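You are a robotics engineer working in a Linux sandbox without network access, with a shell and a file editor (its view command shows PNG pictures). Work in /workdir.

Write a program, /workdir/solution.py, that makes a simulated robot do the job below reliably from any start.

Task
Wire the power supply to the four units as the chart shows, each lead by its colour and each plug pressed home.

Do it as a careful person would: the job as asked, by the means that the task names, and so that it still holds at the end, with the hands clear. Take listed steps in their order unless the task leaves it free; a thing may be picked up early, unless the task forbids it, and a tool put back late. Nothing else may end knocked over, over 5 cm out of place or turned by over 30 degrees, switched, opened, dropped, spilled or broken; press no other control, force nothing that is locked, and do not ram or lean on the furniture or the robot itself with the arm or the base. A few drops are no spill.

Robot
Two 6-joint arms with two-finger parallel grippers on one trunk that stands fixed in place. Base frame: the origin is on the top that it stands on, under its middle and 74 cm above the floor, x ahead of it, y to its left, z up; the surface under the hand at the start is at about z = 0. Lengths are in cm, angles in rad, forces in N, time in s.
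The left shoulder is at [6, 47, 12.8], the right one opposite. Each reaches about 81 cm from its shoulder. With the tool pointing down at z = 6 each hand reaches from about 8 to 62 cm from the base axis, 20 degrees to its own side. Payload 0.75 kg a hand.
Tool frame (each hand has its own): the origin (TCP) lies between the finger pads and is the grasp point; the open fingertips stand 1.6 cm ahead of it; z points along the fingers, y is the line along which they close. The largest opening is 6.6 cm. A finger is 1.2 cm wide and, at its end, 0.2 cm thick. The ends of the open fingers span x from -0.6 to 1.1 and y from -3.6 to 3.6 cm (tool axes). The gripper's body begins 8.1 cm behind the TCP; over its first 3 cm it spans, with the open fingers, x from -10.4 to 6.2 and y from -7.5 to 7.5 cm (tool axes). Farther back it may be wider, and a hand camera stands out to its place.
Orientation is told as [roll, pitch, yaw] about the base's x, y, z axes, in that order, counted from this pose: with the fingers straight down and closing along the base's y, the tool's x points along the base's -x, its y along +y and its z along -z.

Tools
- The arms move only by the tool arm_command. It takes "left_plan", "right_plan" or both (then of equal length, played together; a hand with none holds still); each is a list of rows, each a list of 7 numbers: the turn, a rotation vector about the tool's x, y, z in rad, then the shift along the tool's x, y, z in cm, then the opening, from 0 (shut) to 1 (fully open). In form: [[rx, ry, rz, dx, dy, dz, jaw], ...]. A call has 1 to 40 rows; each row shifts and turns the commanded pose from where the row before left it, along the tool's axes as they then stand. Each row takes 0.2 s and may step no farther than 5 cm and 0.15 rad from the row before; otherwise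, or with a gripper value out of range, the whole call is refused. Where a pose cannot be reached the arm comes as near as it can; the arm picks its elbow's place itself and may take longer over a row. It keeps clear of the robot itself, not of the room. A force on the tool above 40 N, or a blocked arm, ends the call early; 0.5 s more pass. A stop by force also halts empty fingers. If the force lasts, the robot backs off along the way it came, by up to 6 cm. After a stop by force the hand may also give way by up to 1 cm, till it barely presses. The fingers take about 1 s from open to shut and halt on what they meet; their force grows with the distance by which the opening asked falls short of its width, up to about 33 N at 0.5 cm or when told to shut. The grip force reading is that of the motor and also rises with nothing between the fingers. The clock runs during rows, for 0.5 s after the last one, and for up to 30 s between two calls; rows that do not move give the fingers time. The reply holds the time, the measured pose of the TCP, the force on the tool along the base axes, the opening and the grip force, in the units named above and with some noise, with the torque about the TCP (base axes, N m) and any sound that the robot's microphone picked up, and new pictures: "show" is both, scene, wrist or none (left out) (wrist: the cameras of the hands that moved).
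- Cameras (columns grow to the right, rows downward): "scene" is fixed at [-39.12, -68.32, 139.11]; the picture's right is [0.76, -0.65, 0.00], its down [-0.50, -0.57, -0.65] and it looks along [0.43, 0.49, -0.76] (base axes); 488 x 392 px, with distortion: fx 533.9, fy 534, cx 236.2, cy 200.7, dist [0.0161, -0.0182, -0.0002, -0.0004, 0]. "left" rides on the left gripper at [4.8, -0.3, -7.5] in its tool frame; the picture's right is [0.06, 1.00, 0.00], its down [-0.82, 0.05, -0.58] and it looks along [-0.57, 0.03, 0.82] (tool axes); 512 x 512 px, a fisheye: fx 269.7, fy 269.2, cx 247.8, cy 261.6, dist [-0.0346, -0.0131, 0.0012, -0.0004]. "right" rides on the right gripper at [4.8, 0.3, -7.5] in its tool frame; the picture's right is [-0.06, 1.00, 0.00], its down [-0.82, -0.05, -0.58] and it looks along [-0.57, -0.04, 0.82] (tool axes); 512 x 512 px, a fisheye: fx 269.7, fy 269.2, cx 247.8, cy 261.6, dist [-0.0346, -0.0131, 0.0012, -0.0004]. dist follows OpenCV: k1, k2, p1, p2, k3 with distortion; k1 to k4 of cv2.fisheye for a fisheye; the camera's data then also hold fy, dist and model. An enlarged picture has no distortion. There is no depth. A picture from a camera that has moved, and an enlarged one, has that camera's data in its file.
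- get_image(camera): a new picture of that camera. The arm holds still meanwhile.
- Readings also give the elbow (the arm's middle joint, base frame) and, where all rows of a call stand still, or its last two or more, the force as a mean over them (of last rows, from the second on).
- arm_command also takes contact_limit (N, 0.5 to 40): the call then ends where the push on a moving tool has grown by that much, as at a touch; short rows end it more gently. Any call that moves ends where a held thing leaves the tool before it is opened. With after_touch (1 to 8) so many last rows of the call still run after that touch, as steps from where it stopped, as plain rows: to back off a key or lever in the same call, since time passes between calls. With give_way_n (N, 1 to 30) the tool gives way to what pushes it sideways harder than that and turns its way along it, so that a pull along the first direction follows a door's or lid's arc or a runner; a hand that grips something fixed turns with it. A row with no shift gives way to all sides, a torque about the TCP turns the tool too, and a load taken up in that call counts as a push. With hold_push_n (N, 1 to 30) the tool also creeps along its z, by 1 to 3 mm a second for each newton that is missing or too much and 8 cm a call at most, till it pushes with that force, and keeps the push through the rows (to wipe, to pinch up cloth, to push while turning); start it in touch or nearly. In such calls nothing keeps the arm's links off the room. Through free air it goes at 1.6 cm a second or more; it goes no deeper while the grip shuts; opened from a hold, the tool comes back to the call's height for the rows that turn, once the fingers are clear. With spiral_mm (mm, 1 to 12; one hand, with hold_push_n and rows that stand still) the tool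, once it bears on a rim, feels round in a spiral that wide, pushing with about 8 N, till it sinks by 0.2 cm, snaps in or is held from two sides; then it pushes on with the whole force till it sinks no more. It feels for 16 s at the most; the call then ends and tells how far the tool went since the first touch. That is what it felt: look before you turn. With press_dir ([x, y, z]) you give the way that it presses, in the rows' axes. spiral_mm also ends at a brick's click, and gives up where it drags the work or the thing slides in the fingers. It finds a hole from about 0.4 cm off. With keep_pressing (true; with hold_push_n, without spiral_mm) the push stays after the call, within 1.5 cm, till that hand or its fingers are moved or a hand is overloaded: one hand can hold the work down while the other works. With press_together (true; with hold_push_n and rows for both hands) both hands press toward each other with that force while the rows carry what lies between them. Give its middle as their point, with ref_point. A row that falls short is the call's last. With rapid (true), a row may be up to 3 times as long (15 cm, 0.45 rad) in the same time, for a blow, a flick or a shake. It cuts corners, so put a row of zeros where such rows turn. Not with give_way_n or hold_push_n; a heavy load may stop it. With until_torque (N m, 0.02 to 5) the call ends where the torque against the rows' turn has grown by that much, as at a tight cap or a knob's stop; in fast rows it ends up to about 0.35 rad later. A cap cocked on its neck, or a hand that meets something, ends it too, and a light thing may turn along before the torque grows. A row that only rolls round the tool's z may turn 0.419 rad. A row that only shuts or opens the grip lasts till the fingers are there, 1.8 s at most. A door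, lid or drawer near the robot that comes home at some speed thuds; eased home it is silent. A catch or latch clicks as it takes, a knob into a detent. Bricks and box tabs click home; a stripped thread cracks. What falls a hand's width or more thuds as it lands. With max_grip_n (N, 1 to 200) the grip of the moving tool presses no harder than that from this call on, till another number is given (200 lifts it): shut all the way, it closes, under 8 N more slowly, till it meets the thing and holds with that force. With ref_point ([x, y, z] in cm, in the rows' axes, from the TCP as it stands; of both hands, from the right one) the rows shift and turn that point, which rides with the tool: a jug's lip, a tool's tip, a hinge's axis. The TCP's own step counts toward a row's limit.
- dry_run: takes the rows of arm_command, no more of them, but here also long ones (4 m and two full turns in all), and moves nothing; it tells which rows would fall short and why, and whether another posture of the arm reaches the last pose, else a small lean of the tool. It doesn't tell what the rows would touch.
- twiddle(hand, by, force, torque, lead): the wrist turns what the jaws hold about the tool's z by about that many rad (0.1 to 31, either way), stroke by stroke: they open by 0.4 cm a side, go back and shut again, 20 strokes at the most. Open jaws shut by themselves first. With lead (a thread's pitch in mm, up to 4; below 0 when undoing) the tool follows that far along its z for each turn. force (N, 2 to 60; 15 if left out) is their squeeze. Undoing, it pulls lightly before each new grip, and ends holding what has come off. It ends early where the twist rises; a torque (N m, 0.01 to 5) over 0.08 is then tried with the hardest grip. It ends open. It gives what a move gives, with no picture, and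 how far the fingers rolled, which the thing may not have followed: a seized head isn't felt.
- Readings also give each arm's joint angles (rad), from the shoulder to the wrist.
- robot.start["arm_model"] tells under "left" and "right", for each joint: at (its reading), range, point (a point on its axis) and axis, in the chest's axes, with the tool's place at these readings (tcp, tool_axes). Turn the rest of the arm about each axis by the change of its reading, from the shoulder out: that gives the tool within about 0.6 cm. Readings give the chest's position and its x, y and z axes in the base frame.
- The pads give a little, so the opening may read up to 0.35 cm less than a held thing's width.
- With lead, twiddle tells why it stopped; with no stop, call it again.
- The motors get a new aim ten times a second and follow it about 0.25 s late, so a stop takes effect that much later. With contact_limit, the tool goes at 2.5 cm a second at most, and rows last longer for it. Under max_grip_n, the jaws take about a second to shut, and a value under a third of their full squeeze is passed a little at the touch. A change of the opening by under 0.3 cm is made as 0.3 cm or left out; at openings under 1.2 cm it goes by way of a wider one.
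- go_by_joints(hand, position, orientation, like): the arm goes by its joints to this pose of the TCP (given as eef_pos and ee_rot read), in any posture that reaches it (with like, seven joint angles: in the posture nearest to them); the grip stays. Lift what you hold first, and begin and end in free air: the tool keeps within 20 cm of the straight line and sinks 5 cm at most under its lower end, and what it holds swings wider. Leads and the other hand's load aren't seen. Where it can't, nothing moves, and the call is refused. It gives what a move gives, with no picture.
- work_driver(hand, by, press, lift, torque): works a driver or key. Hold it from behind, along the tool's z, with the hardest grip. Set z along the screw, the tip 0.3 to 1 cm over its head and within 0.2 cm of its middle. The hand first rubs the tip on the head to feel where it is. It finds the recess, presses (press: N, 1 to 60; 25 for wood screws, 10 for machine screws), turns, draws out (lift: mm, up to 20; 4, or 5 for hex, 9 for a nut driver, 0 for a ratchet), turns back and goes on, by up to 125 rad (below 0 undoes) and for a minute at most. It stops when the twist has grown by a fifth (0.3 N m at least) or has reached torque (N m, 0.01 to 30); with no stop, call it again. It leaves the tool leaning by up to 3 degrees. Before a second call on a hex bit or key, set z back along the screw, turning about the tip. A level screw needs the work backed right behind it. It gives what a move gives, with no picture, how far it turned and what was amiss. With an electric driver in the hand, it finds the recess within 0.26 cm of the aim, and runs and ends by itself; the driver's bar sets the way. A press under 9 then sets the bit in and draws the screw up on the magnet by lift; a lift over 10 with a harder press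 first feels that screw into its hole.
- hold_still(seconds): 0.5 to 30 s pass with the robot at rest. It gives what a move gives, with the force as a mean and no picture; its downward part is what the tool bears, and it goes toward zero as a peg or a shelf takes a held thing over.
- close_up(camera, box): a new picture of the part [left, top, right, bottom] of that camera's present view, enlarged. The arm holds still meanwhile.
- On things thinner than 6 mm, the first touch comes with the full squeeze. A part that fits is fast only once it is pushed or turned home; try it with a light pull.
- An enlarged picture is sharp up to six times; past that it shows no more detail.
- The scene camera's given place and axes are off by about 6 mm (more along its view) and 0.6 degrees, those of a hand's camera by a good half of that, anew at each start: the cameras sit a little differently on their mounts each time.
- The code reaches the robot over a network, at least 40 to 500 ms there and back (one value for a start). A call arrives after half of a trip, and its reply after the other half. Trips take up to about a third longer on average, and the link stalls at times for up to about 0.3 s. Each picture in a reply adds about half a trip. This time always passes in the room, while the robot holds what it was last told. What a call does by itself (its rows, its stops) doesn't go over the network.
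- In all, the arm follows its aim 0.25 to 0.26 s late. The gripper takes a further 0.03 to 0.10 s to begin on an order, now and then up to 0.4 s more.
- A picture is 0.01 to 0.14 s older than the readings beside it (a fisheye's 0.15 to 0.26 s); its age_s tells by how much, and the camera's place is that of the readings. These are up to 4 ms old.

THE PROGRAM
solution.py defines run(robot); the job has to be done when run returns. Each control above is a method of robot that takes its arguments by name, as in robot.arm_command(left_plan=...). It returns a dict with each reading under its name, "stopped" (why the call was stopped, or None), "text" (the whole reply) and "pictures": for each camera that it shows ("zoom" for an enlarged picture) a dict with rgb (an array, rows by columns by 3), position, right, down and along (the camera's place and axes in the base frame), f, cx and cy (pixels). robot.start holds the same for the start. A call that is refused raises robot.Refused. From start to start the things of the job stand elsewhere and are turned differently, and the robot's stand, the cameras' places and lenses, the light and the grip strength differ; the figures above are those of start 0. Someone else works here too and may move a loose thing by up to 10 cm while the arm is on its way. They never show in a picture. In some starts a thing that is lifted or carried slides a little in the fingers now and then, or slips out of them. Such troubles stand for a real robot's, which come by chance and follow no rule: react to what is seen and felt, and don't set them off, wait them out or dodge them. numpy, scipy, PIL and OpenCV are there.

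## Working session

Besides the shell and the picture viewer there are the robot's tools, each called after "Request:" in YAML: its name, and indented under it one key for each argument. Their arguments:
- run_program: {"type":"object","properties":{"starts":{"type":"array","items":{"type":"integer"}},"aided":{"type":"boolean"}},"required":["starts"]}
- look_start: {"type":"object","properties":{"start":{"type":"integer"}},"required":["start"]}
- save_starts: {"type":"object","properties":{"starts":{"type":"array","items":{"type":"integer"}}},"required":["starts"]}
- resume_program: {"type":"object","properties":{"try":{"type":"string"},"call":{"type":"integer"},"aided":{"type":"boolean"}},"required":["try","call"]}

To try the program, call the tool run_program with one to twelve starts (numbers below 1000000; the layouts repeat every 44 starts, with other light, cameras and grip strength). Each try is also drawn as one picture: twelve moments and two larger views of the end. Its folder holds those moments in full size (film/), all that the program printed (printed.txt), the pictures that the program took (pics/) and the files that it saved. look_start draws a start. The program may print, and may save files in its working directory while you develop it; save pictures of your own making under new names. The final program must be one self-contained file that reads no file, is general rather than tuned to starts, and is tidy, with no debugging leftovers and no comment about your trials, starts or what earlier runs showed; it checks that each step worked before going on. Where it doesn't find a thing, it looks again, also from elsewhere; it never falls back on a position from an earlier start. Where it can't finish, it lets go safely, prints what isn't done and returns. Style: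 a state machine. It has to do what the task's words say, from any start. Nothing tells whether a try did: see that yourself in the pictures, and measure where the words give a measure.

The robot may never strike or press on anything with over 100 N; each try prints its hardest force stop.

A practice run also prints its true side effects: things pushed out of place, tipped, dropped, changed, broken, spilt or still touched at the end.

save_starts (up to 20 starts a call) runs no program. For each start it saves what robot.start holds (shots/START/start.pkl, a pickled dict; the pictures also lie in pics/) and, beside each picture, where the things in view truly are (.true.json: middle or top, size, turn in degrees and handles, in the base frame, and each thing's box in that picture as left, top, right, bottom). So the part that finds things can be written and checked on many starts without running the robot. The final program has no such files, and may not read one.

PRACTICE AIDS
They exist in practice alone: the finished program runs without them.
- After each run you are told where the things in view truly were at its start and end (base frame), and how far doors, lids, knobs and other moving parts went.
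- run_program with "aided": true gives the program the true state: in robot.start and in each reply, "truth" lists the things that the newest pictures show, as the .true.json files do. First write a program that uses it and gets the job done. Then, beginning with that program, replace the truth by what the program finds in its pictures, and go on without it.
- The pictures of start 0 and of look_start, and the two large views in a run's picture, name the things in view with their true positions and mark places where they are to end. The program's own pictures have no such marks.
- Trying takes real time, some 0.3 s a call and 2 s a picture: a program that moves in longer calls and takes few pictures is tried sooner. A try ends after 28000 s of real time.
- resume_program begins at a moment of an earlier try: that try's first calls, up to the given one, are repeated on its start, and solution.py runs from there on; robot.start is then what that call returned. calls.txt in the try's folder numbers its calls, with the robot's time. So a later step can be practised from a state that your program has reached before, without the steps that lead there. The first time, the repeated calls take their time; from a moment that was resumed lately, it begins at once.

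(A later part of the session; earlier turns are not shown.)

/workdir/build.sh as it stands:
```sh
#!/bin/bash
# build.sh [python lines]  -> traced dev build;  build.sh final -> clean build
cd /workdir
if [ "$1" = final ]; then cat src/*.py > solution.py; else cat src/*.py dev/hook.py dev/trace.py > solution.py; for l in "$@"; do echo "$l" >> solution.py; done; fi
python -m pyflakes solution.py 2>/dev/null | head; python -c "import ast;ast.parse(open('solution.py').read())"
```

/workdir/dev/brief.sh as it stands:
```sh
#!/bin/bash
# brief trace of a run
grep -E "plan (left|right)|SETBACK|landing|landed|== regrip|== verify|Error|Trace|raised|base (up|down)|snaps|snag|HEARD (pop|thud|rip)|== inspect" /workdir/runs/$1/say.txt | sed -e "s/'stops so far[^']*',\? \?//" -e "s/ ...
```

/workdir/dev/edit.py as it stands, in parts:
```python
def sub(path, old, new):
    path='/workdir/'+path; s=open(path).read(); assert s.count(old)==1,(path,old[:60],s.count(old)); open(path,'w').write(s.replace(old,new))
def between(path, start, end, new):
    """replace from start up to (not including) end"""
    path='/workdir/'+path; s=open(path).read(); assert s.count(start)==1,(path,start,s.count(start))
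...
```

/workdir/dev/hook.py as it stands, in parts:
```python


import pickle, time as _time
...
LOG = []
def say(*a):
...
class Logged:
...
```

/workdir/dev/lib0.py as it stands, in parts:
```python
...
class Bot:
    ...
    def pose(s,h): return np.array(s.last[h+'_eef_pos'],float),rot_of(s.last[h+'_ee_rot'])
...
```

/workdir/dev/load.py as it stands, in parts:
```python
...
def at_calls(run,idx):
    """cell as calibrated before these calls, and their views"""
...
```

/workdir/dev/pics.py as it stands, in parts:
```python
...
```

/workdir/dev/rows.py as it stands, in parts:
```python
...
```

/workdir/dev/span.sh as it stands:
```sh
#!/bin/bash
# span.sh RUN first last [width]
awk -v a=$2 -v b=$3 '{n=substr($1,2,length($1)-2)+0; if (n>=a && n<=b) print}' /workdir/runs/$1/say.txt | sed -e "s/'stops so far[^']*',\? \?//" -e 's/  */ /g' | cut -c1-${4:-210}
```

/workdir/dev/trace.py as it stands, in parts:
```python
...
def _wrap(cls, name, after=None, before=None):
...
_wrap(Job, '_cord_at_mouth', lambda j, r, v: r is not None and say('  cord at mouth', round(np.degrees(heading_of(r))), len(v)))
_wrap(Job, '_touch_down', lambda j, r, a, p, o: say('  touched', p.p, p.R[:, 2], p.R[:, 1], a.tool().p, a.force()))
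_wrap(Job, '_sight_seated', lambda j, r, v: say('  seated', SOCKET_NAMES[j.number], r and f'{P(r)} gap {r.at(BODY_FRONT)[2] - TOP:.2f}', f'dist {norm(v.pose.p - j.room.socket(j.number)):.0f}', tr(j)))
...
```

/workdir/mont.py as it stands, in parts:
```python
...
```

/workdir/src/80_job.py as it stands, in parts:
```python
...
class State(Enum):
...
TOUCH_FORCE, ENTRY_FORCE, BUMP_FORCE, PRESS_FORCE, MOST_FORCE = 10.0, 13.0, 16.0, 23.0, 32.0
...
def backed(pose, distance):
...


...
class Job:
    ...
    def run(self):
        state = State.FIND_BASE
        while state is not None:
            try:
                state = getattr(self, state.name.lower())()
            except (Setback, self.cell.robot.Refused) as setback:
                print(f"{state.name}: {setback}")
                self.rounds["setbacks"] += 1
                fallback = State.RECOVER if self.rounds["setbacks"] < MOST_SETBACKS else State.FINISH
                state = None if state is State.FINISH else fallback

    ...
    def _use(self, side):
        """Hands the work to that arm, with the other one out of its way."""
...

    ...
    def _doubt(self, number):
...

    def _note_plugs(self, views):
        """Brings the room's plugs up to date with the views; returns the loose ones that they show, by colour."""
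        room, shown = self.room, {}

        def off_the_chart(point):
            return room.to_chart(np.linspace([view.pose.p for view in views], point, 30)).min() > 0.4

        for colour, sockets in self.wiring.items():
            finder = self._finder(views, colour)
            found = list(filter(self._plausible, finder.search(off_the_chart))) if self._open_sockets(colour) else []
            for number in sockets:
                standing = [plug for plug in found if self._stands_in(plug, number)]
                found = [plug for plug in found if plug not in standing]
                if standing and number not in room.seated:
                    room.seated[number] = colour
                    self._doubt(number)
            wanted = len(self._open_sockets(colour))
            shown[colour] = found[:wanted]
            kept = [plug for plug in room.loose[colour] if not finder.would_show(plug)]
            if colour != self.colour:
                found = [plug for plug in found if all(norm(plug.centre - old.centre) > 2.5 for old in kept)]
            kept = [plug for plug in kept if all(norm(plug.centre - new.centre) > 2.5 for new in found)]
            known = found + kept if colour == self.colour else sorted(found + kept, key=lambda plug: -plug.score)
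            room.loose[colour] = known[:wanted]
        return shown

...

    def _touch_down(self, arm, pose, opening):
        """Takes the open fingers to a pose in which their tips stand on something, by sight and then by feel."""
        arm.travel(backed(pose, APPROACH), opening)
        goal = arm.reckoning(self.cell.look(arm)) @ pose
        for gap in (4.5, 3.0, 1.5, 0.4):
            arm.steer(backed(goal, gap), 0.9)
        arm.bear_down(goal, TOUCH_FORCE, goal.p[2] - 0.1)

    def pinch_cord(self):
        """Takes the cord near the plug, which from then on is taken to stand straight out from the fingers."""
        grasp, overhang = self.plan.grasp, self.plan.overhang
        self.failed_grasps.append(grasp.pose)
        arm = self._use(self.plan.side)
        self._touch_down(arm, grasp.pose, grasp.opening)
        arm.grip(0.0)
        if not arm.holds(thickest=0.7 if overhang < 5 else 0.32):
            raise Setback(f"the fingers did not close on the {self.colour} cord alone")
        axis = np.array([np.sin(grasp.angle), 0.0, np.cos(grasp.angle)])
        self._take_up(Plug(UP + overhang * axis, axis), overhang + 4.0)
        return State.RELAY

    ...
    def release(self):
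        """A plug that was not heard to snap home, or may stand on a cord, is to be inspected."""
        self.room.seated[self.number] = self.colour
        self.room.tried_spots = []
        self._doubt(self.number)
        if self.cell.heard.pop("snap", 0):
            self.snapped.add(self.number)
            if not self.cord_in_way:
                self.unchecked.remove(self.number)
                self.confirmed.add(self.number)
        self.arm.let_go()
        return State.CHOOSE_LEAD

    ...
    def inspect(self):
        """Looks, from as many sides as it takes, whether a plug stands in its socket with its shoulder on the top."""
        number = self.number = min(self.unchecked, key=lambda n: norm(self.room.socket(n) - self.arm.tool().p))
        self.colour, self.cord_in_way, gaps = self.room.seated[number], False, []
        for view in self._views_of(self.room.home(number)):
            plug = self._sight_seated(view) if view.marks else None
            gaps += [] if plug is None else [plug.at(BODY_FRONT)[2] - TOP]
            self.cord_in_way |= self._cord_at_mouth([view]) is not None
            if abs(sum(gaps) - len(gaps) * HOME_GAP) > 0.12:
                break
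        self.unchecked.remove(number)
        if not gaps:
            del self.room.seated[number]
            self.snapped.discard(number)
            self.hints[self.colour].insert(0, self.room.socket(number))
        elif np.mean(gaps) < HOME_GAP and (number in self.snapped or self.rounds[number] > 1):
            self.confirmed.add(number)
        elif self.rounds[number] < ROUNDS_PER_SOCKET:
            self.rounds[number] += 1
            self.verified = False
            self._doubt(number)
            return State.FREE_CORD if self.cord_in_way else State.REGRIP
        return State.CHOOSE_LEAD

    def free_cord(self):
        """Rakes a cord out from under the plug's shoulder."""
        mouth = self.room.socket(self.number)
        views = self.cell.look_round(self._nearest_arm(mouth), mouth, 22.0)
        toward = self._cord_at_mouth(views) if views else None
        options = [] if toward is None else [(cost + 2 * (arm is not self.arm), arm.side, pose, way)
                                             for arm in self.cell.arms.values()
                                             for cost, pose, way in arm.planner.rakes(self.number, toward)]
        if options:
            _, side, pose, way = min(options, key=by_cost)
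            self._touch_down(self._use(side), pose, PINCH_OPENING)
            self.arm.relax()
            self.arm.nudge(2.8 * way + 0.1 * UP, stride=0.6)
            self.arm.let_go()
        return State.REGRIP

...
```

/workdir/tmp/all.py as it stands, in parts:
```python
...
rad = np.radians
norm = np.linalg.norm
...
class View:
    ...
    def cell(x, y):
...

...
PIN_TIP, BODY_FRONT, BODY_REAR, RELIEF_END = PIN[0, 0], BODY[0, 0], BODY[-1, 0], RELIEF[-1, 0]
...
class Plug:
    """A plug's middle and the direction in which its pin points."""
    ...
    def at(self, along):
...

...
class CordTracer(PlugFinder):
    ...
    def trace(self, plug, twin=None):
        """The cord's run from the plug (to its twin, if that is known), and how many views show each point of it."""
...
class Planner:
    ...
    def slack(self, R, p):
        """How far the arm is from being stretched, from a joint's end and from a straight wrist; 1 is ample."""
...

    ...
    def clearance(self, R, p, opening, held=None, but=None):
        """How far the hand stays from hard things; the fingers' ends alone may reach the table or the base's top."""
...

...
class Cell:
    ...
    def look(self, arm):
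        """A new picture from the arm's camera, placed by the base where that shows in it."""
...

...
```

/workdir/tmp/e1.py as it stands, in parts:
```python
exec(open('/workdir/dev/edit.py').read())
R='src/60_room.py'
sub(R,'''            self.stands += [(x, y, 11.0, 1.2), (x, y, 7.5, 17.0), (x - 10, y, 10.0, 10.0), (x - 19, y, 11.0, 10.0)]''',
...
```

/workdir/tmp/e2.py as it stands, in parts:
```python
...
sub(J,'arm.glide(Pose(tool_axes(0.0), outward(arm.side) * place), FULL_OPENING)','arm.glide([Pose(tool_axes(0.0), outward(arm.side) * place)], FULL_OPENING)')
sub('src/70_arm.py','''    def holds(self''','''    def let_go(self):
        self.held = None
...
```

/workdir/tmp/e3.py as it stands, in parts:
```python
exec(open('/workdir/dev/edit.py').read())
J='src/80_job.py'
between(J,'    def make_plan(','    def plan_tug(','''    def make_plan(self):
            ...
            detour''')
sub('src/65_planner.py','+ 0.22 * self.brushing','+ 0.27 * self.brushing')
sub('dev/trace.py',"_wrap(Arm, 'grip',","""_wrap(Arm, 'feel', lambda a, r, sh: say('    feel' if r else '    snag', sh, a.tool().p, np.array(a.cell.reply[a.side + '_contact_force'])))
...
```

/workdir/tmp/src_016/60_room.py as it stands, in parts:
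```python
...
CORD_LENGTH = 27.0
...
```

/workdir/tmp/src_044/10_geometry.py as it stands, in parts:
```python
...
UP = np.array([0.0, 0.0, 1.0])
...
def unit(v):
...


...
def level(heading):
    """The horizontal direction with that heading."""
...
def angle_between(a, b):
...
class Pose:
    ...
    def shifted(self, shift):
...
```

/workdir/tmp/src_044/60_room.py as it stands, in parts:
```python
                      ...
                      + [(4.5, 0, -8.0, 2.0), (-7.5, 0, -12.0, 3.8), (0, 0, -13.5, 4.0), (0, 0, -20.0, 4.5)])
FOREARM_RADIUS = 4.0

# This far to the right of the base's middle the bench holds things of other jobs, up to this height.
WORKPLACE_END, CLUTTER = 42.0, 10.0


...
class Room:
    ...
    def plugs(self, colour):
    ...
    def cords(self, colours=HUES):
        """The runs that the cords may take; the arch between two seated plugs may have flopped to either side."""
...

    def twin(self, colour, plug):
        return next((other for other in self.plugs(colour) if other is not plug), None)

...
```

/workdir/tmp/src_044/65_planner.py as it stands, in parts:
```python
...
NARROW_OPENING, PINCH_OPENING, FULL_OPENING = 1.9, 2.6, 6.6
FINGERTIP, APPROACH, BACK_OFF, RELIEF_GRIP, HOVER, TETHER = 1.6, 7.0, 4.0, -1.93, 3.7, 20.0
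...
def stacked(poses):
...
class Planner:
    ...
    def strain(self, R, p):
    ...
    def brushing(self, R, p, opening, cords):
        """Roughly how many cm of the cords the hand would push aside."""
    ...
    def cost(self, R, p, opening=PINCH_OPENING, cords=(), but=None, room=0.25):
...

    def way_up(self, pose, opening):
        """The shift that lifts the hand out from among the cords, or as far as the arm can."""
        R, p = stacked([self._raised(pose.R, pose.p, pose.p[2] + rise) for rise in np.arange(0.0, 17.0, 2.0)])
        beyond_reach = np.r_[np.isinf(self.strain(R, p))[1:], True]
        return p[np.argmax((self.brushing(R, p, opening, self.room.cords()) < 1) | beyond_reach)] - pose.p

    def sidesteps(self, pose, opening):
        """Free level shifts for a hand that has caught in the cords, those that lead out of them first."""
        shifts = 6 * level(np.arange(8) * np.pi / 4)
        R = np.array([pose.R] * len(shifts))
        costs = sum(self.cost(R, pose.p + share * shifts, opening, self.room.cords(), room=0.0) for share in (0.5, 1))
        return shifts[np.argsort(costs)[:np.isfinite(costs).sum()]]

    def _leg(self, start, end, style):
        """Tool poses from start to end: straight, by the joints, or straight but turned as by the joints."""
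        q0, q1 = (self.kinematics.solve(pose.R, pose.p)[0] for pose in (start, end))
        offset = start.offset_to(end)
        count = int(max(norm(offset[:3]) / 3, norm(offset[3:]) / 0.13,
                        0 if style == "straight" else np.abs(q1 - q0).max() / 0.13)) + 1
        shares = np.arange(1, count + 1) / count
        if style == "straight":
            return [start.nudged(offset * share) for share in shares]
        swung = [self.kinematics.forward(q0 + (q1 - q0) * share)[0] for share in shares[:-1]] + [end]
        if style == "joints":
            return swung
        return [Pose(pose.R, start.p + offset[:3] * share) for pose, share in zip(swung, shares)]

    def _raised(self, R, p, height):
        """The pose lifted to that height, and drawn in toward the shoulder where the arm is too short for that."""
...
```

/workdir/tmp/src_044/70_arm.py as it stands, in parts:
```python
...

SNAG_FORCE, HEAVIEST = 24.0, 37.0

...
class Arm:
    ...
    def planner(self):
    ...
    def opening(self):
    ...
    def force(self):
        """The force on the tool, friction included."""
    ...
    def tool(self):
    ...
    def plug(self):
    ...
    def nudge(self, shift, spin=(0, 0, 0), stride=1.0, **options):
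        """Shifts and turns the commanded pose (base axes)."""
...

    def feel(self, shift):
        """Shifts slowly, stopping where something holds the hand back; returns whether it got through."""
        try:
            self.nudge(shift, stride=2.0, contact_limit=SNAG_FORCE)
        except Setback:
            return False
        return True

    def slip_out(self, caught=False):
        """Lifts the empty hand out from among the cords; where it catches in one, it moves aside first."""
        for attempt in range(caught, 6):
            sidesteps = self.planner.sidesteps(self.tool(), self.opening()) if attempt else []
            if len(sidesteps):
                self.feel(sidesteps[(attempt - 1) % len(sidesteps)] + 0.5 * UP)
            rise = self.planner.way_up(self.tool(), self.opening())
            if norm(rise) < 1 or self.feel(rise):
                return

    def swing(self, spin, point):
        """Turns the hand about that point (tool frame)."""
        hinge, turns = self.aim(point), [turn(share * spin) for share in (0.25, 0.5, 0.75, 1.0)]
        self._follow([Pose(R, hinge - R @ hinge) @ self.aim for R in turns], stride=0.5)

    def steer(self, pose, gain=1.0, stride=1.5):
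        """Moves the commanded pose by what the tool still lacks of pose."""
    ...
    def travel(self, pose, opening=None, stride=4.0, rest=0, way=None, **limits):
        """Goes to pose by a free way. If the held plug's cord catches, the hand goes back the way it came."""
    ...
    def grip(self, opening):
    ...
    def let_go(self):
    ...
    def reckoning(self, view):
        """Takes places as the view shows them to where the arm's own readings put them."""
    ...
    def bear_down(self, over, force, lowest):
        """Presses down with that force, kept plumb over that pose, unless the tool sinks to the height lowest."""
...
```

View /workdir/tmp/m.png

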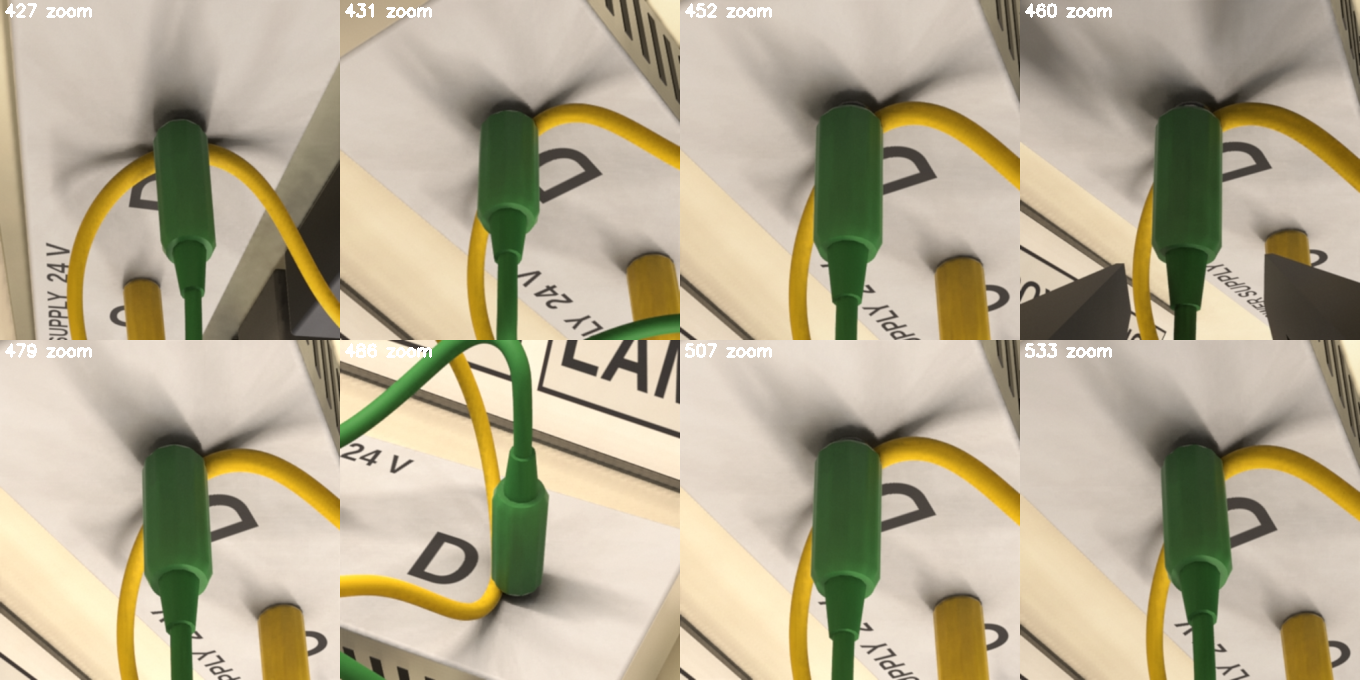

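```bash
cd /workdir && cat > dev/zline.py <<'E'
# zline.py run colour : changes of the true heights of standing plugs
import pickle,sys
first,log=pickle.load(open(f'/workdir/runs/{sys.argv[1]}/log.pkl','rb')); last={}
for i,(n,kw,r) in enumerate(log):
    for t in r.get('truth',[]):
        if t['name']==sys.argv[2]+' plug' and 5.8<t['centre'][2]<6.6 and t['tilt']<15:
            k=round(t['centre'][0]/4),round(t['centre'][1]/4); v=(t['centre'][2],t.get('foot_top_z'))
            if last.get(k)!=v: print(i+1,t['centre'],t['tilt'],t.get('foot_top_z')); last[k]=v
E
python dev/zline.py 044_start52 green; echo; python dev/zline.py 044_start45 blue; bash dev/span.sh 044_start52 402 422 170; bash dev/brief.sh 044_start45 130 | awk -F'[][]' '$2>=480' | head -50
```

```text
309 [31.8, 4.2, 6.5] 1 [4.2, 8.8]
310 [31.8, 4.1, 6.4] 0 [4.1, 8.7]
311 [31.8, 4.1, 6.0] 0 [3.7, 8.3]
347 [21.1, 16.3, 6.5] 2 [4.1, 8.8]
348 [21.1, 16.3, 6.4] 2 [4.0, 8.7]
349 [21.1, 16.3, 6.0] 0 [3.7, 8.3]
408 [22.7, 16.8, 6.0] 5 [3.6, 8.4]
408 [33.6, 5.1, 6.0] 5 [3.6, 8.4]
409 [35.0, 6.4, 6.0] 5 [3.6, 8.4]
410 [23.5, 17.4, 6.0] 5 [3.7, 8.4]
413 [24.2, 17.9, 6.1] 5 [3.7, 8.4]
413 [36.2, 7.4, 6.0] 4 [3.7, 8.4]
416 [34.5, 4.7, 6.1] 6 [3.7, 8.5]
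418 [23.9, 16.5, 6.1] 5 [3.7, 8.5]
420 [32.8, 3.1, 6.1] 4 [3.7, 8.5]
421 [32.8, 3.0, 6.1] 2 [3.7, 8.4]
480 [22.2, 15.0, 6.1] 2 [3.7, 8.4]
493 [22.2, 15.0, 6.1] 2 [3.8, 8.4]

156 [25.9, 23.2, 6.5] 2 [4.2, 8.9]
157 [25.9, 23.2, 6.5] 2 [4.1, 8.8]
158 [26.0, 23.2, 6.2] 2 [3.9, 8.6]
159 [26.0, 23.2, 6.0] 2 [3.6, 8.3]
160 [26.0, 23.2, 6.0] 0 [3.7, 8.3]
685 [26.3, 24.1, 6.0] 6 [3.6, 8.4]
686 [26.3, 24.0, 6.0] 3 [3.7, 8.4]
689 [26.3, 24.1, 6.0] 7 [3.6, 8.4]
690 [26.3, 24.0, 6.1] 3 [3.7, 8.4]
693 [26.3, 24.1, 6.1] 7 [3.7, 8.5]
694 [26.3, 24.0, 6.1] 4 [3.7, 8.4]
898 [36.1, 18.0, 6.5] 1 [4.1, 8.8]
899 [36.2, 18.0, 6.0] 0 [3.7, 8.3]
900 [36.2, 18.1, 6.0] 0 [3.7, 8.3]
[402] nudge [-0.35 -0.1 -0.28] tip [ 0.08 -0.03 -0.8 ] F [ 4.3 0.1 30.9] 1.16
[403] nudge [ 0.69 0.43 -0.1 ] tip [ 0.08 -0.03 -0.81] F [-2.8 0.3 29.6] 1.16
[404] relax [] [22.57 10.23 6.76] [-1.2 2.7 8.5]
[404] == release red t=590 wall=1820
[405] relax [] [22.57 10.23 6.76] [-0.7 1.6 7.1]
[406] grip 2.6 2.52 [22.5 10.24 6.67]
[408] snag [ 0. 0. 12.] [23.12 10.59 16.48] [ 1.7 -4.8 0.8]
[409] snag [4.24 4.24 0.5 ] [24.28 13.14 16.09] [ 4.2 -6. -0.2]
[410] snag [0. 0. 4.] [22.89 12.44 17.41] [-0.5 -3.3 -1.8]
[411] snag [4.24 4.24 0.5 ] [23.94 14.61 17.01] [ 2.4 -4. -1. ]
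[412] snag [0. 0. 4.] [22.84 13.97 18.08] [-0.5 -2.8 -2.7]
[413] snag [6. 0. 0.5] [24.8 13.43 17.69] [ 7.1 -5.7 -1. ]
[414] feel [0. 0. 2.] [24.46 13.36 18.4 ] [ -1. -3.9 -15.4]
[414] == choose_lead red t=613 wall=1939
[414] == find_plugs red t=613 wall=1939
[417] snag [-4.24 4.24 0.5 ] [19.16 14.81 17.78] [-7.1 6.6 -4.9]
[418] feel [0. 0. 2.] [18.84 14.58 18.58] [-13.1 8.7 -22.5]
[418] !! SETBACK find_plugs the left arm was stopped []
[418] == recover red t=621 wall=1982
[418] == choose_lead red t=621 wall=1982
[418] == find_plugs red t=621 wall=1982
[421] feel [-6. 0. 0.5] [ 9.38 11.83 14.48] [ 3.9 -13.1 -0.9]
[421] !! SETBACK find_plugs the left arm was stopped []
[421] == recover red t=627 wall=2012
[421] == choose_lead red t=627 wall=2012
[421] == find_plugs red t=627 wall=2012
[487] !! SETBACK carry the red plug cannot be seated as it is held []
[500] plan left 52 cost 10.1 red [ 9.19 -13.92 0.61] LAMP 
[516] landing [11.19 12.82 0.64] cs -150 bearing 170
[517] landed TRUE [13.8, 8.3, 1.1] y-108 t65 [27.2, 10.5, 10.0] y-53 t1
[535] == inspect red t=859 wall=2323
[562] == regrip red t=902 wall=2454
[592] == inspect red t=938 wall=2587
[601] plan left 64 cost 5.7 red [10.46 5.48 0.72] A 
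[636] plan left 44 cost 10.7 blue [24.43 30.96 1.13] B 
[638] !! SETBACK pick the blue plug is not where it was []
[651] plan left 90 cost 21.2 blue [24.41 30.99 1.09] (array([26.7 , 42.85, 0.64]), 90) overhang 3.3 
[660] !! SETBACK pinch_cord the fingers did not close on the blue cord alone []
[673] plan left -70 cost 21.4 blue [24.51 31.01 1.05] (array([26.68, 42.84, 0.64]), 90) overhang 3.3 
[686] !! SETBACK relay the left arm is held back []
[690] !! SETBACK relay the left arm is held back []
[694] !! SETBACK relay the left arm is held back []
[708] plan left -70 cost 21.7 blue [23.67 31.16 1.13] (array([26.95, 43.47, 0.64]), 90) overhang 3.3 
[717] !! SETBACK pinch_cord the fingers did not close on the blue cord alone []
[724] plan left 44 cost 12.0 blue [21.83 31.78 1.09] B 
[745] !! SETBACK carry the blue plug cannot be seated as it is held []
[758] plan left 90 cost 27.1 blue [25.16 38.07 0.85] (array([36.92, 40.79, 0.64]), 60) 
[796] plan left -105 cost 35.0 blue [31.28 36.34 0.46] (array([ 9.52, 18.84, 0.64]), -165) 
[821] plan left -90 cost 40.0 blue [10.86 20.1 0.79] (array([14.2 , 10.74, 0.64]), -135) 
[842] plan left 58 cost 18.7 blue [13.68 12.75 0.94] B 
[863] !! SETBACK carry the blue plug cannot be seated as it is held []
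[875] plan left 52 cost 17.2 blue [12.59 26.31 0.78] B 
[905] == inspect blue t=1446 wall=4142
[911] == verify blue t=1456 wall=4162
[915] == verify blue t=1463 wall=4173
[916] wall 4177
```

```bash
cd /workdir && ls runs/044_start52/film | head -20; grep -n "^ *\(386\|389\|39[0-9]\|40[0-9]\|41[0-9]\)\b" runs/044_start52/calls.txt | cut -c1-60 | grep -v arm_command; python dev/rows.py 044_start52 406 421 99 | grep -- "->" | cut -c1-100; python dev/rows.py 044_start52 407 408 3 | cut -c1-120; grep -E "landing|held" runs/044_start52/say.txt | awk -F'[][]' '$2>=375 && $2<=400' | sed -e 's/  */ /g' | cut -c1-170
```

```text
00_0s.png
01_44s.png
02_77s.png
03_112s.png
04_145s.png
05_213s.png
06_273s.png
07_361s.png
08_487s.png
09_604s.png
10_673s.png
11_778s.png
386:386 574.6 s close_up
389:389 576.1 s close_up
415:415 614.0 s go_by_joints
419:419 621.9 s go_by_joints
  -> left [22.7, 9.81, 7.28] F [-1.0, 1.4, 5.4] M [-0.01, -0.04, -0.04] q [0.745, 0.464, 0.0, 1.78, 
  -> left [24.7, 11.32, 8.79] F [-2.3, -1.0, -6.3] M [-0.09, -0.16, 0.25] q [0.689, 0.464, 0.0, 1.72
  -> left [23.17, 10.29, 17.15] F [1.7, -4.8, 0.8] M [-0.06, 0.46, -0.28] q [0.74, 0.367, 0.0, 1.578
  -> left [24.32, 12.83, 16.73] F [4.2, -6.0, -0.2] M [0.08, 0.34, -0.31] q [0.689, 0.387, 0.0, 1.56
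  -> left [22.92, 12.15, 18.05] F [-0.5, -3.3, -1.8] M [-0.2, 0.75, -0.34] q [0.728, 0.387, 0.0, 1.5
  -> left [23.96, 14.32, 17.62] F [2.4, -4.0, -1.0] M [0.05, 0.39, -0.38] q [0.688, 0.408, 0.0, 1.53
  -> left [22.85, 13.7, 18.69] F [-0.5, -2.8, -2.7] M [-0.19, 0.94, -0.34] q [0.721, 0.408, 0.0, 1.5
  -> left [24.81, 13.19, 18.3] F [7.1, -5.7, -1.0] M [0.08, 0.24, -0.12] q [0.709, 0.499, 0.0, 1.381
  -> left [24.47, 13.13, 19.01] F [-1.0, -3.9, -15.4] M [-0.21, 0.59, -0.03] q [0.716, 0.499, 0.0, 1
  -> left [24.32, 13.03, 18.67] F [-1.4, 0.4, 2.7] M [-0.13, 0.11, 0.11] q [0.723, 0.506, 0.0, 1.37,
  -> right [29.42, -44.3, 29.51] F [1.2, 1.5, 2.6] M [-0.1, 0.13, -0.02] q [0.098, -0.36, 0.0, 1.712
  -> left [21.91, 11.5, 18.84] F [-1.3, -1.1, -7.5] M [0.2, 1.35, -0.65] q [0.836, 0.522, 0.0, 1.278
  -> left [19.1, 14.53, 18.33] F [-7.1, 6.6, -4.9] M [-0.12, 0.17, -0.04] q [0.833, 0.391, 0.0, 1.52
  -> left [18.77, 14.31, 19.14] F [-13.1, 8.7, -22.5] M [-0.18, 1.88, -0.26] q [0.845, 0.394, 0.0, 1
  -> left [18.7, 14.29, 18.69] F [-0.9, -0.4, -0.6] M [-0.07, 0.56, -0.1] q [0.848, 0.401, 0.0, 1.50
  -> right [29.42, -44.3, 29.51] F [1.7, -0.2, 2.2] M [-0.06, 0.09, -0.04] q [0.098, -0.36, 0.0, 1.7
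  -> left [15.45, 11.64, 14.54] F [2.6, -2.5, 0.0] M [-0.11, -0.08, 0.09] q [1.098, 0.37, 0.0, 1.48,
  -> left [9.07, 11.59, 14.94] F [3.9, -13.1, -0.9] M [0.16, -0.06, -0.14] q [1.232, 0.297, 0.0, 1.5
407 arm_command left {}
     1 [23.18 10.07  7.74] z [-0.72 -0.43 -0.55] x [ 0.46  0.31 -0.83]
     4 [25.57 11.4  10.06] z [-0.72 -0.43 -0.55] x [ 0.46  0.31 -0.83]
  -> left [24.7, 11.32, 8.79] F [-2.3, -1.0, -6.3] M [-0.09, -0.16, 0.25] q [0.689, 0.464, 0.0, 1.724, 0.902, 1.506, -2.
408 arm_command left {'contact_limit': 24.0}
     1 [24.72 11.3   9.65] z [-0.73 -0.41 -0.54] x [ 0.43  0.33 -0.84]
     4 [24.87 11.16 14.79] z [-0.73 -0.41 -0.54] x [ 0.43  0.33 -0.84]
     7 [25.02 11.02 19.92] z [-0.73 -0.41 -0.54] x [ 0.43  0.33 -0.84]
     8 [25.05 11.   20.78] z [-0.73 -0.41 -0.54] x [ 0.43  0.33 -0.84]
  -> left [23.17, 10.29, 17.15] F [1.7, -4.8, 0.8] M [-0.06, 0.46, -0.28] q [0.74, 0.367, 0.0, 1.578, 0.899, 1.695, -1.9
[383] landing [ 5.18 12.77 0.64] cs -150 bearing 170
[386] held [0.15 0.02 1.08] ax[0.82 0.01 0.58] s0.94 change 0.40 world [22.07 10.03 9.43] ax[ 0.05 0.02 -1. ] s0.94 tip [0.32 0.19 2.51] TRUE [21.9, 9.8, 9.4] y-71 t5 [4.
[389] held [0.15 0.03 1.08] ax[0.82 0.01 0.57] s0.94 change 0.03 world [21.9 9.77 8.37] ax[ 0.01 0.01 -1. ] s0.94 tip [ 0.12 -0.06 1.56] TRUE [21.7, 9.6, 8.4] y-71 t2 [4.
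```

```bash
cd /workdir && python dev/pics.py 044_start52 2 480 385 && python - <<'E'
import cv2,numpy as np
a=cv2.imread('/workdir/tmp/m.png')[:, :480]; b=cv2.imread('/workdir/runs/044_start52/film/09_604s.png'); print(b.shape)
h,w=b.shape[:2]
b=cv2.resize(b,None,fx=480/h,fy=480/h,interpolation=cv2.INTER_AREA)
cv2.imwrite('/workdir/tmp/m.png',np.hstack([a,b]))
E
```

```text
(400, 640, 3)
```

View /workdir/tmp/m.png

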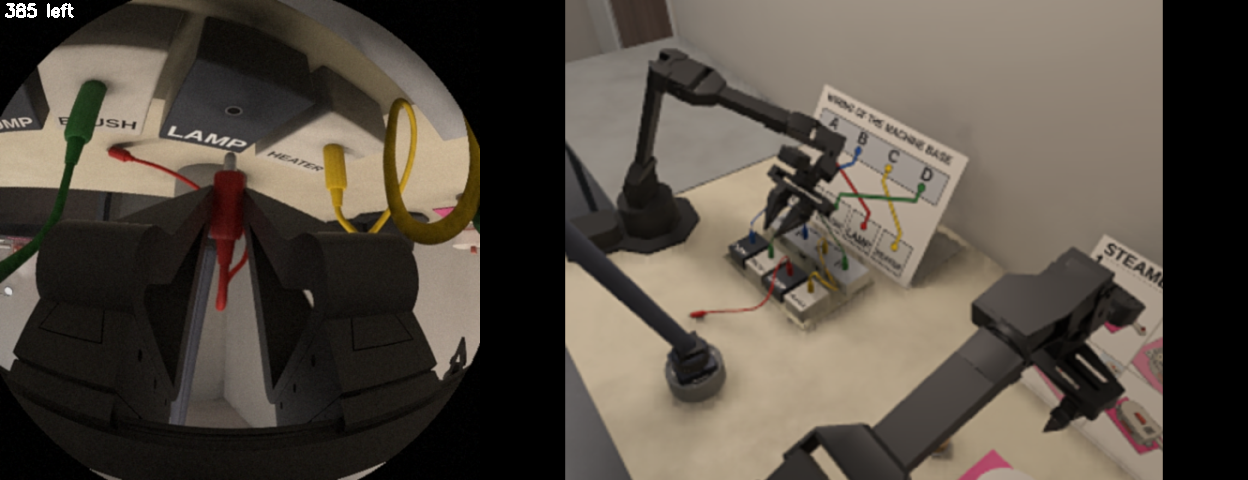

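```bash
cd /workdir && cat > tmp/t.py <<'E'
import glob,pickle,numpy as np
exec(open('/workdir/dev/load.py').read())
rows=[];sn=[]
for f in sorted(glob.glob('runs/03[78]_*/log.pkl')+glob.glob('runs/044_*/log.pkl')):
    first,log=pickle.load(open(f,'rb')); prev=first
    for i,(n,kw,r) in enumerate(log):
        if 'left_eef_pos' not in r: continue
        if kw.get('contact_limit')==24.0:
            s='left' if 'left_plan' in kw else 'right'
            d=np.array(r[s+'_eef_pos'])-prev[s+'_eef_pos']; u=d/norm(d)
            a,b=-np.dot(prev[s+'_contact_force'],u),-np.dot(r[s+'_contact_force'],u)
            if r['stopped']: sn.append((f[5:-8],i+1,d.round(1)))
            else: rows.append((a,b,b-a))
        prev=r
rows=np.array(rows); print(len(rows)); print(np.percentile(rows,[0,5,50,90,95,99,100],axis=0).T); print(*sn,sep='\n')
E
python tmp/t.py; grep -h "held back\|was stopped" runs/03[78]_*/say.txt runs/044_*/say.txt | grep SETBACK | awk '{print $4,$6,$8,$9}' | sort | uniq -c
```

```text
194
[[-8.43 -1.04  5.3   7.71  8.    8.87 11.76]
 [ 3.31  5.59  6.91  7.81  8.   10.96 17.54]
 [-2.93 -1.1   1.78  7.02  8.33 11.3  14.12]]
('044_start52', 408, array([-1.5, -1. ,  8.4]))
('044_start52', 409, array([ 1.1,  2.5, -0.4]))
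('044_start52', 410, array([-1.4, -0.7,  1.3]))
('044_start52', 411, array([ 1. ,  2.2, -0.4]))
('044_start52', 412, array([-1.1, -0.6,  1.1]))
('044_start52', 413, array([ 2. , -0.5, -0.4]))
('044_start52', 417, array([-2.8,  3. , -0.5]))
      2 carry left was stopped
      3 carry right was stopped
      2 find_plugs left was stopped
      2 pick left was stopped
      3 relay left is held
```

```bash
cd /workdir && python - <<'E'
exec(open('/workdir/dev/edit.py').read())
sub('src/60_room.py',"FOREARM_RADIUS = 4.0\n",'''FOREARM_RADIUS = 4.0
# Where a cord can hang on the hand, and which way it comes off: the camera, the rail's ends, the tail, the fingers.
HOOKS = np.array([[(4.9, 0, -8.5), (1, 0, -1)], [(0, 6.5, -8.3), (0, 1, 0)], [(0, -6.5, -8.3), (0, -1, 0)],
                  [(-9, 0, -12), (-1, 0, -0.3)], [(0, 0, -2), (0, 0, 1)]])
''')
sub('src/60_room.py',"    def twin(self, colour, plug):",'''    def slack_over(self, points):
        """How much cord the tightest of the finished leads has to spare if it runs over each of the points."""
        ends = [[plug.at(RELIEF_END) for plug in self.plugs(colour)]
                for colour, count in Counter(self.seated.values()).items() if count == 2]
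        spare = CORD_LENGTH - norm(points[:, None, None] - np.reshape(ends, (-1, 2, 3)), axis=-1).sum(axis=-1)
        return np.abs(spare - 1.5).min(axis=1, initial=CORD_LENGTH)

    def twin(self, colour, plug):''')
between('src/65_planner.py',"    def sidesteps(self","    def _leg(",'''    def sidesteps(self, pose, opening):
        """Free shifts that slacken a cord on which the hand has caught; first those most likely to shed it."""
        shifts, exits = 8 * level(np.arange(8) * np.pi / 4) - 2 * UP, HOOKS[:, 1] @ pose.R.T
        R = np.array([pose.R] * len(shifts))
        costs = (0.3 * self.room.slack_over(pose(HOOKS[:, 0])) + 3 * angle_between(shifts[:, None], -exits)).min(axis=1)
        costs += 0.2 * sum(self.cost(R, pose.p + share * shifts, opening, room=0.0) for share in (0.5, 1))
        return shifts[np.argsort(costs)[:np.isfinite(costs).sum()]]

''')
between('src/70_arm.py',"    def feel(self","    def swing(",'''    def feel(self, shift):
        """Shifts slowly, stopping where something holds the hand back; returns whether it got through."""
        try:
            self.nudge(shift, stride=2.0, contact_limit=SNAG_FORCE + float(np.clip(self.force() @ unit(shift), -8, 5)))
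        except Setback:
            return False
        return True

    def slip_out(self, caught=False):
        """Lifts the empty hand out from among the cords; where it catches in one, it moves aside first."""
        for attempt in range(caught, 7):
            sidesteps = self.planner.sidesteps(self.tool(), self.opening()) if attempt else []
            if len(sidesteps):
                self.feel(sidesteps[(attempt - 1) // 2 % len(sidesteps)])
            rise = self.planner.way_up(self.tool(), self.opening(), 6.0 if attempt else 0.0)
            if norm(rise) < 1 or self.feel(rise):
                return

''')
between('src/65_planner.py',"    def way_up(self","    def sidesteps(",'''    def way_up(self, pose, opening, least):
        """The shift that lifts the hand at least so far and out from among the cords, or as far as the arm can."""
        rises = np.arange(0.0, 17.0, 2.0)
        R, p = stacked([self._raised(pose.R, pose.p, pose.p[2] + rise) for rise in rises])
        clear = (self.brushing(R, p, opening, self.room.cords()) < 1) & (rises >= least)
        return p[np.argmax(clear | np.r_[np.isinf(self.strain(R, p))[1:], True])] - pose.p

''')
between('src/80_job.py',"    def _touch_down(self","    def pinch_cord(",'''    def _come_near(self, arm, pose, opening):
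        """Steers the open fingers by sight to just short of pose; returns that pose by the arm's own reckoning."""
        arm.travel(backed(pose, APPROACH), opening)
        goal = arm.reckoning(self.cell.look(arm)) @ pose
        for gap in (4.5, 3.0, 1.5, 0.4):
            arm.steer(backed(goal, gap), 0.9)
        return goal

''')
sub('src/80_job.py',"        self._touch_down(arm, grasp.pose, grasp.opening)\n","        goal = self._come_near(arm, grasp.pose, grasp.opening)\n        arm.bear_down(goal, TOUCH_FORCE, goal.p[2] - 0.1)\n")
between('src/80_job.py',"            self._touch_down(self._use(side)","            self.arm.let_go()\n        return State.REGRIP",'''            start = self._come_near(self._use(side), pose, PINCH_OPENING)
            self.arm.grip(NARROW_OPENING)
            for ahead in (0.0, 0.0, 0.7, 1.4, 2.1, 2.7, 3.3, 3.3):
                self.arm.steer(start.shifted(ahead * way + 0.1 * UP), 0.8)
''')
sub('src/80_job.py','"""Rakes a cord out from under the plug\'s shoulder."""','"""Rakes a cord out from under the plug\'s shoulder; the fingertips just clear the top, or they would stick."""')
sub('src/80_job.py',"(number in self.snapped or self.rounds[number] > 1)","(number in self.snapped or self.rounds[number])")
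sub('src/80_job.py','''                self.rounds["setbacks"] += 1
''','''                if isinstance(setback, Snag) and self.arm is not None and self.arm.held is not None:
                    self._doubt_twin()
                self.rounds["setbacks"] += 1
''')
sub('src/80_job.py','''    def _note_plugs(self, views):''','''    def _doubt_twin(self):
        """A pull on the cord may have drawn the lead's seated plug out a little, so that one is pressed again."""
        for number in set(self.wiring[self.colour]) & set(self.room.seated):
            self.snapped.discard(number)
            self.rounds[number] = 0
            self._doubt(number)

    def _note_plugs(self, views):''')
sub('src/70_arm.py',"SNAG_FORCE, HEAVIEST = 24.0, 37.0","SNAG_FORCE, HEAVIEST = 19.0, 37.0")
sub('dev/trace.py',"_wrap(Job, '_touch_down', lambda j, r, a, p, o: say('  touched', p.p, p.R[:, 2], p.R[:, 1], a.tool().p, a.force()))","_wrap(Job, '_come_near', lambda j, r, a, p, o: say('  near', r.p, p.R[:, 2], p.R[:, 1], a.tool().p, a.force()))\nRAKE = []\n_wrap(Job, 'free_cord', lambda j, r: RAKE.clear(), lambda j: RAKE.append(1))\n_wrap(Arm, 'steer', lambda a, r, p, *x, **k: RAKE and a.tool().p[2] < 7 and say('   steered', p.p, a.tool().p - p.p, a.force()))")
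E
grep -n "^def unit" -A4 src/10_geometry.py;  grep -n "^def angle_between" -A3 src/10_geometry.py; grep -h snaps runs/044_start107/say.txt runs/044_start52/say.txt | cut -c1-250; ./build.sh "RESUME=('044_start107', 425)" "STOP['state']='find_plugs'" "STOP['calls']=120"
```

```text
25:def unit(v):
26-    v = np.asarray(v, float)
27-    return v / (norm(v, axis=-1, keepdims=True) + 1e-12)
28-
29-
55:def angle_between(a, b):
56-    return np.arccos(np.clip(np.sum(unit(a) * unit(b), axis=-1), -1, 1))
57-
58-
[712] snaps [(30, 0), (40, 0), (140, 1), (174, 2), (195, 2), (236, 3), (274, 4), (297, 4), (340, 5), (376, 6), (425, 7), (477, 7), (531, 7), (588, 7), (646, 7), (658, 7), (707, 8), (711, 8)] wall 2956
[567] snaps [(28, 0), (91, 0), (126, 1), (186, 2), (229, 3), (278, 4), (318, 5), (355, 6), (414, 7), (418, 7), (421, 7), (500, 8), (554, 8), (562, 8), (566, 8)] wall 2646
```

Request:
resume_program:
  try: "044_start107"
  call: 425
  aided: true

```text
start 107: the program ran to its end; ended at 758 s after 56 calls; force stops 1, the hardest at 40 N; side effects: none; picture: runs/045_start107/film.png
truly, at the start (base frame, cm): red lead middle [26.9, 2.1, 0.3]; red plug middle [19.6, 7.6, 0.7], turned 66.0 degrees; red plug middle [17.9, 3.7, 0.7], turned 66.0 degrees; blue lead middle [27.2, 36.7, 0.3]; blue plug middle [20.2, 42.6, 0.7], turned 63.0 degrees; blue plug middle [18.3, 38.9, 0.7], turned 63.0 degrees; yellow lead middle [24.3, 26.3, 0.3]; yellow plug middle [16.4, 24.8, 0.7], turned 95.0 degrees; yellow plug middle [16.8, 20.7, 0.7], turned 95.0 degrees; green lead middle [40.5, -17.4, 0.3]; green plug middle [32.1, -13.8, 0.7], turned 80.0 degrees; green plug middle [31.4, -17.9, 0.7], turned 80.0 degrees; head cover middle [36.1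, -52.3, 6.7], turned -88.0 degrees; new temperature probe middle [37.2, -32.0, 2.8], turned -88.0 degrees; probe holder middle [37.2, -32.0, 1.2], turned -88.0 degrees; steamer head leaflet middle [67.9, -51.2, 13.3], turned -88.0 degrees
truly, at the end (base frame, cm): red lead middle [36.9, 16.8, 12.3]; red plug middle [41.8, 23.3, 6.0], turned -125.0 degrees; red plug middle [33.0, 9.8, 6.0], turned -54.0 degrees; blue lead middle [37.3, 18.9, 14.3]; blue plug middle [42.1, 16.8, 6.0], turned -69.0 degrees; blue plug middle [32.4, 22.9, 6.0], turned 93.0 degrees; yellow lead middle [40.4, 5.7, 8.3]; yellow plug middle [42.4, 10.2, 6.0], turned 1.0 degrees; yellow plug middle [33.3, 3.2, 6.0], turned -158.0 degrees; green lead middle [38.2, 3.2, 8.2]; green plug middle [42.7, 3.5, 6.0], turned -177.0 degrees; green plug middle [36.4, -6.2, 1.1], turned 25.0 degrees; machine base middle [37.0, 13.2, 2.3], turned -88.0 degrees; wiring chart middle [62.8, 8.9, 13.3], turned -92.0 degrees; new temperature probe middle [37.2, -32.0, 2.8], turned -88.0 degrees; probe holder middle [37.2, -32.0, 1.2], turned -88.0 degrees
```

```bash
cd /workdir && grep -E "seated|near|steered|HEARD|SETB|== (free|regrip|finish)" runs/045_start107/say.txt | sed -e 's/  */ /g' | cut -c1-125 | head -30
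```

```text
[3] seated D [42.75 3.56 6.12] ax[ 0.01 -0.04 -1. ] s0.96 gap 0.17 dist 18 TRUE [42.7, 3.4, 6.2] y-159 t4 [36.7, -6.2, 1.1] y
[7] seated D [42.79 3.57 6.13] ax[-0.05 0.04 -1. ] s0.96 gap 0.18 dist 24 TRUE [42.7, 3.4, 6.2] y-159 t4 [36.7, -6.2, 1.1] y2
[7] == free_cord green t=692 wall=1404
[17] near [42.84 1.26 6.37] [ 0. 0.34 -0.94] [-1. 0. 0.] [42.94 1.28 7.04] [1.1 2.8 3.7]
[19] steered [42.84 1.26 6.47] [ 0.03 -0.04 0.26] [-6.1 -7.7 0.2]
[20] steered [42.84 1.26 6.47] [-0.1 -0.04 -0.03] [-13.7 -16.6 0.3]
[21] steered [42.84 1.96 6.47] [ 0.15 -0.4 -0.02] [-14.1 -17.7 0.1]
[22] steered [42.84 2.66 6.47] [ 0.11 -0.41 -0.05] [-15.5 -19.7 0.7]
[23] steered [42.84 3.36 6.47] [ 0.21 -0.32 -0.05] [-15.5 -21.7 -0.2]
[24] steered [42.84 3.96 6.47] [ 0.3 -0.33 -0.04] [-15.2 -21.5 0.2]
[25] steered [42.84 4.56 6.47] [-0.09 -0.02 -0.06] [-14.9 -21. -1.6]
[26] steered [42.84 4.56 6.47] [-0.44 0.31 -0.03] [-14.8 -18.3 -0.9]
[30] == regrip green t=727 wall=1499
[33] seated D [42.75 3.59 6.22] ax[ 0.02 -0. -1. ] s0.97 gap 0.27 dist 18 TRUE [42.6, 3.5, 6.3] y-177 t3 [36.5, -6.2, 1.2] y2
[36] seated D [42.67 3.63 6. ] ax[ 0.02 -0.01 -1. ] s0.97 gap 0.06 dist 16 TRUE [42.6, 3.5, 6.3] y-177 t3 [36.5, -6.2, 1.2] y
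[41] seated D [42.74 3.58 6.27] ax[ 0.03 -0. -1. ] s0.96 gap 0.32 dist 12 TRUE [42.6, 3.5, 6.3] y-177 t3 [36.5, -6.2, 1.2] y2
[48] HEARD snap
[56] seated D [42.78 3.66 5.88] ax[-0.05 -0.03 -1. ] s0.97 gap -0.06 dist 17 TRUE [42.7, 3.5, 6.0] y-177 t2 [36.4, -6.2, 1.1]
```

```bash
cd /workdir && ./build.sh "RESUME=('044_start52', 355)" "STOP['state']='make_plan'" "_restore = restore
def restore(robot, *a):
    job = _restore(robot, *a)
    for arm in job.cell.arms.values(): arm.aim = arm.reading()
    job.arm = job.cell.arms['left']; job.arm.jaw = 0; job.colour = 'red'; job.number = 6
    job.cell.arms['right'].aim_is_sure = False
    job.room.loose['red'] = [Plug([5.2, 12.8, .64], level(rad(170)))]; job.cell.heard['snap'] = 1
    job.find_base = lambda: State.RELEASE
    return job"
```

```text
(no output)
```

Request:
resume_program:
  try: "044_start52"
  call: 404
  aided: true

```text
start 52: the program ran to its end; ended at 620 s after 14 calls; force stops 1, the hardest at 40 N; side effects: none; picture: runs/046_start52/film.png
truly, at the start (base frame, cm): red lead middle [18.8, -7.0, 0.3]; red plug middle [10.2, -4.1, 0.7], turned 84.0 degrees; red plug middle [9.8, -8.2, 0.7], turned 84.0 degrees; blue lead middle [36.5, 41.9, 0.3]; blue plug middle [29.3, 45.6, 0.7], turned 59.0 degrees; blue plug middle [27.1, 42.1, 0.7], turned 59.0 degrees; yellow lead middle [17.3, 25.0, 0.3]; yellow plug middle [9.2, 29.4, 0.7], turned 75.0 degrees; yellow plug middle [8.2, 25.3, 0.7], turned 75.0 degrees; green lead middle [27.3, -14.0, 0.3]; green plug middle [18.4, -11.6, 0.7], turned 88.0 degrees; green plug middle [18.3, -15.8, 0.7], turned 88.0 degrees; head cover middle [29.4, -52.3, 6.7], turned -84.0 degrees; steamer head leaflet middle [61.2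, -49.1, 13.3], turned -84.0 degrees; new temperature probe middle [29.2, -32.0, 2.8], turned -84.0 degrees; probe holder middle [29.2, -32.0, 1.2], turned -84.0 degrees
truly, at the end (base frame, cm): red lead middle [13.8, 6.4, 6.7]; red plug middle [21.7, 9.7, 6.0], turned -72.0 degrees; red plug middle [4.8, 13.4, 1.0], turned 53.0 degrees; blue lead middle [27.6, 23.0, 11.5]; blue plug middle [30.4, 17.3, 6.0], turned 128.0 degrees; blue plug middle [20.4, 22.8, 6.0], turned 103.0 degrees; yellow lead middle [27.0, 4.4, 7.0]; yellow plug middle [22.5, 3.1, 6.0], turned 104.0 degrees; yellow plug middle [31.2, 10.7, 6.0], turned -45.0 degrees; green lead middle [29.7, 12.3, 12.2]; green plug middle [21.2, 16.3, 6.0], turned 144.0 degrees; green plug middle [31.9, 4.2, 6.0], turned -122.0 degrees; machine base middle [25.6, 13.4, 2.3], turned -84.0 degrees; head cover middle [29.4, -52.3, 6.7], turned -84.0 degrees; new temperature probe middle [29.2, -32.0, 2.8], turned -84.0 degrees; probe holder middle [29.2, -32.0, 1.2], turned -84.0 degrees
```

```bash
cd /workdir && grep -vE "note" runs/046_start52/say.txt | sed -e 's/  */ /g' | cut -c1-125 | head -20
```

```text
[1] == release red t=592 wall=1542
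[2] relax ['stops so far: 1, the hardest at 40 N'] [22.58 10.24 6.75] [-1.4 2.8 8.9]
[3] grip 2.6 2.52 [22.51 10.23 6.65]
[5] snag [ 0. 0. 12.] [23.33 10.87 14.92] [-1. -1.7 0. ]
[6] snag [ 5.66 -5.66 -2. ] [27.74 6.11 12.1 ] [ 13. -10.9 -3.4]
[7] snag [ 0. 0. 10.] [26.09 5.59 14.98] [-0.3 -2. 1.8]
[8] feel [-5.66 -5.66 -2. ] [21.15 0.41 12.85] [-7.9 11.5 0.3]
[9] feel [0. 0. 6.] [21.25 0.05 17.49] [ 1.7 -2.2 -5.7]
[9] == choose_lead red t=612 wall=1652
[9] == find_plugs red t=612 wall=1652
[12] look left marks 8 tool [10.55 9.47 11.84] resid [-0.02 -0.02 -0.05]
[14] look left marks 9 tool [ 3.94 14.93 12.86] resid [0.06 0.01 0.14]
[14] == make_plan red t=620 wall=1665
[14] snaps [(364, 7)] wall 1665
```

```bash
cd /workdir && cat > tmp/t.py <<'E'
exec(open('/workdir/dev/load.py').read())
cell,views,tr=at_calls('044_start52',[388]); cell.room.seated[6]='red'; cell.room.loose['red']=[Plug([5.2, 12.8, .64], level(rad(170)))]
log=pickle.load(open('runs/046_start52/log.pkl','rb'))[1]
for i in (5,7):
    cell.reply=log[i-1][2]; a=cell.arms['left']; pose=a.tool(); pl=a.planner
    print(pose.p, cell.room.slack_over(pose(HOOKS[:,0])), cell.reply['left_moment'])
    shifts=8*level(np.arange(8)*np.pi/4)-2*UP; R=np.array([pose.R]*8)
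    print(np.c_[shifts[:,:2], pl.slack(R,pose.p+shifts), pl.clearance(R,pose.p+shifts,2.6)]) if i==5 else 0
    print(pl.sidesteps(pose,2.6)[:3,:2].ravel())
E
python tmp/t.py
```

```text
[23.33 10.87 14.92] [ 0.11  1.31  0.86 18.95  0.34] [-0.12, 0.38, -0.13]
[[ 8.    0.    1.26  1.05  3.6   2.83]
 [ 5.66  5.66  2.02  1.15  3.53  3.82]
 [ 0.    8.    2.92  1.41  3.33  4.33]
 [-5.66  5.66  3.37  1.74  3.07  4.52]
 [-8.    0.    3.01  1.96  2.9   4.28]
 [-5.66 -5.66  2.14  1.88  2.96  4.52]
 [-0.   -8.    1.33  1.54  3.22  4.1 ]
 [ 5.66 -5.66  0.99  1.2   3.49  4.5 ]]
[ 5.66 -5.66 -5.66 -5.66 -5.66  5.66]
[26.09  5.59 14.97] [ 1.11  5.19  4.73 18.54  1.92] [-0.12, 0.54, -0.15]
[-5.66 -5.66 -8.    0.   -0.   -8.  ]
```

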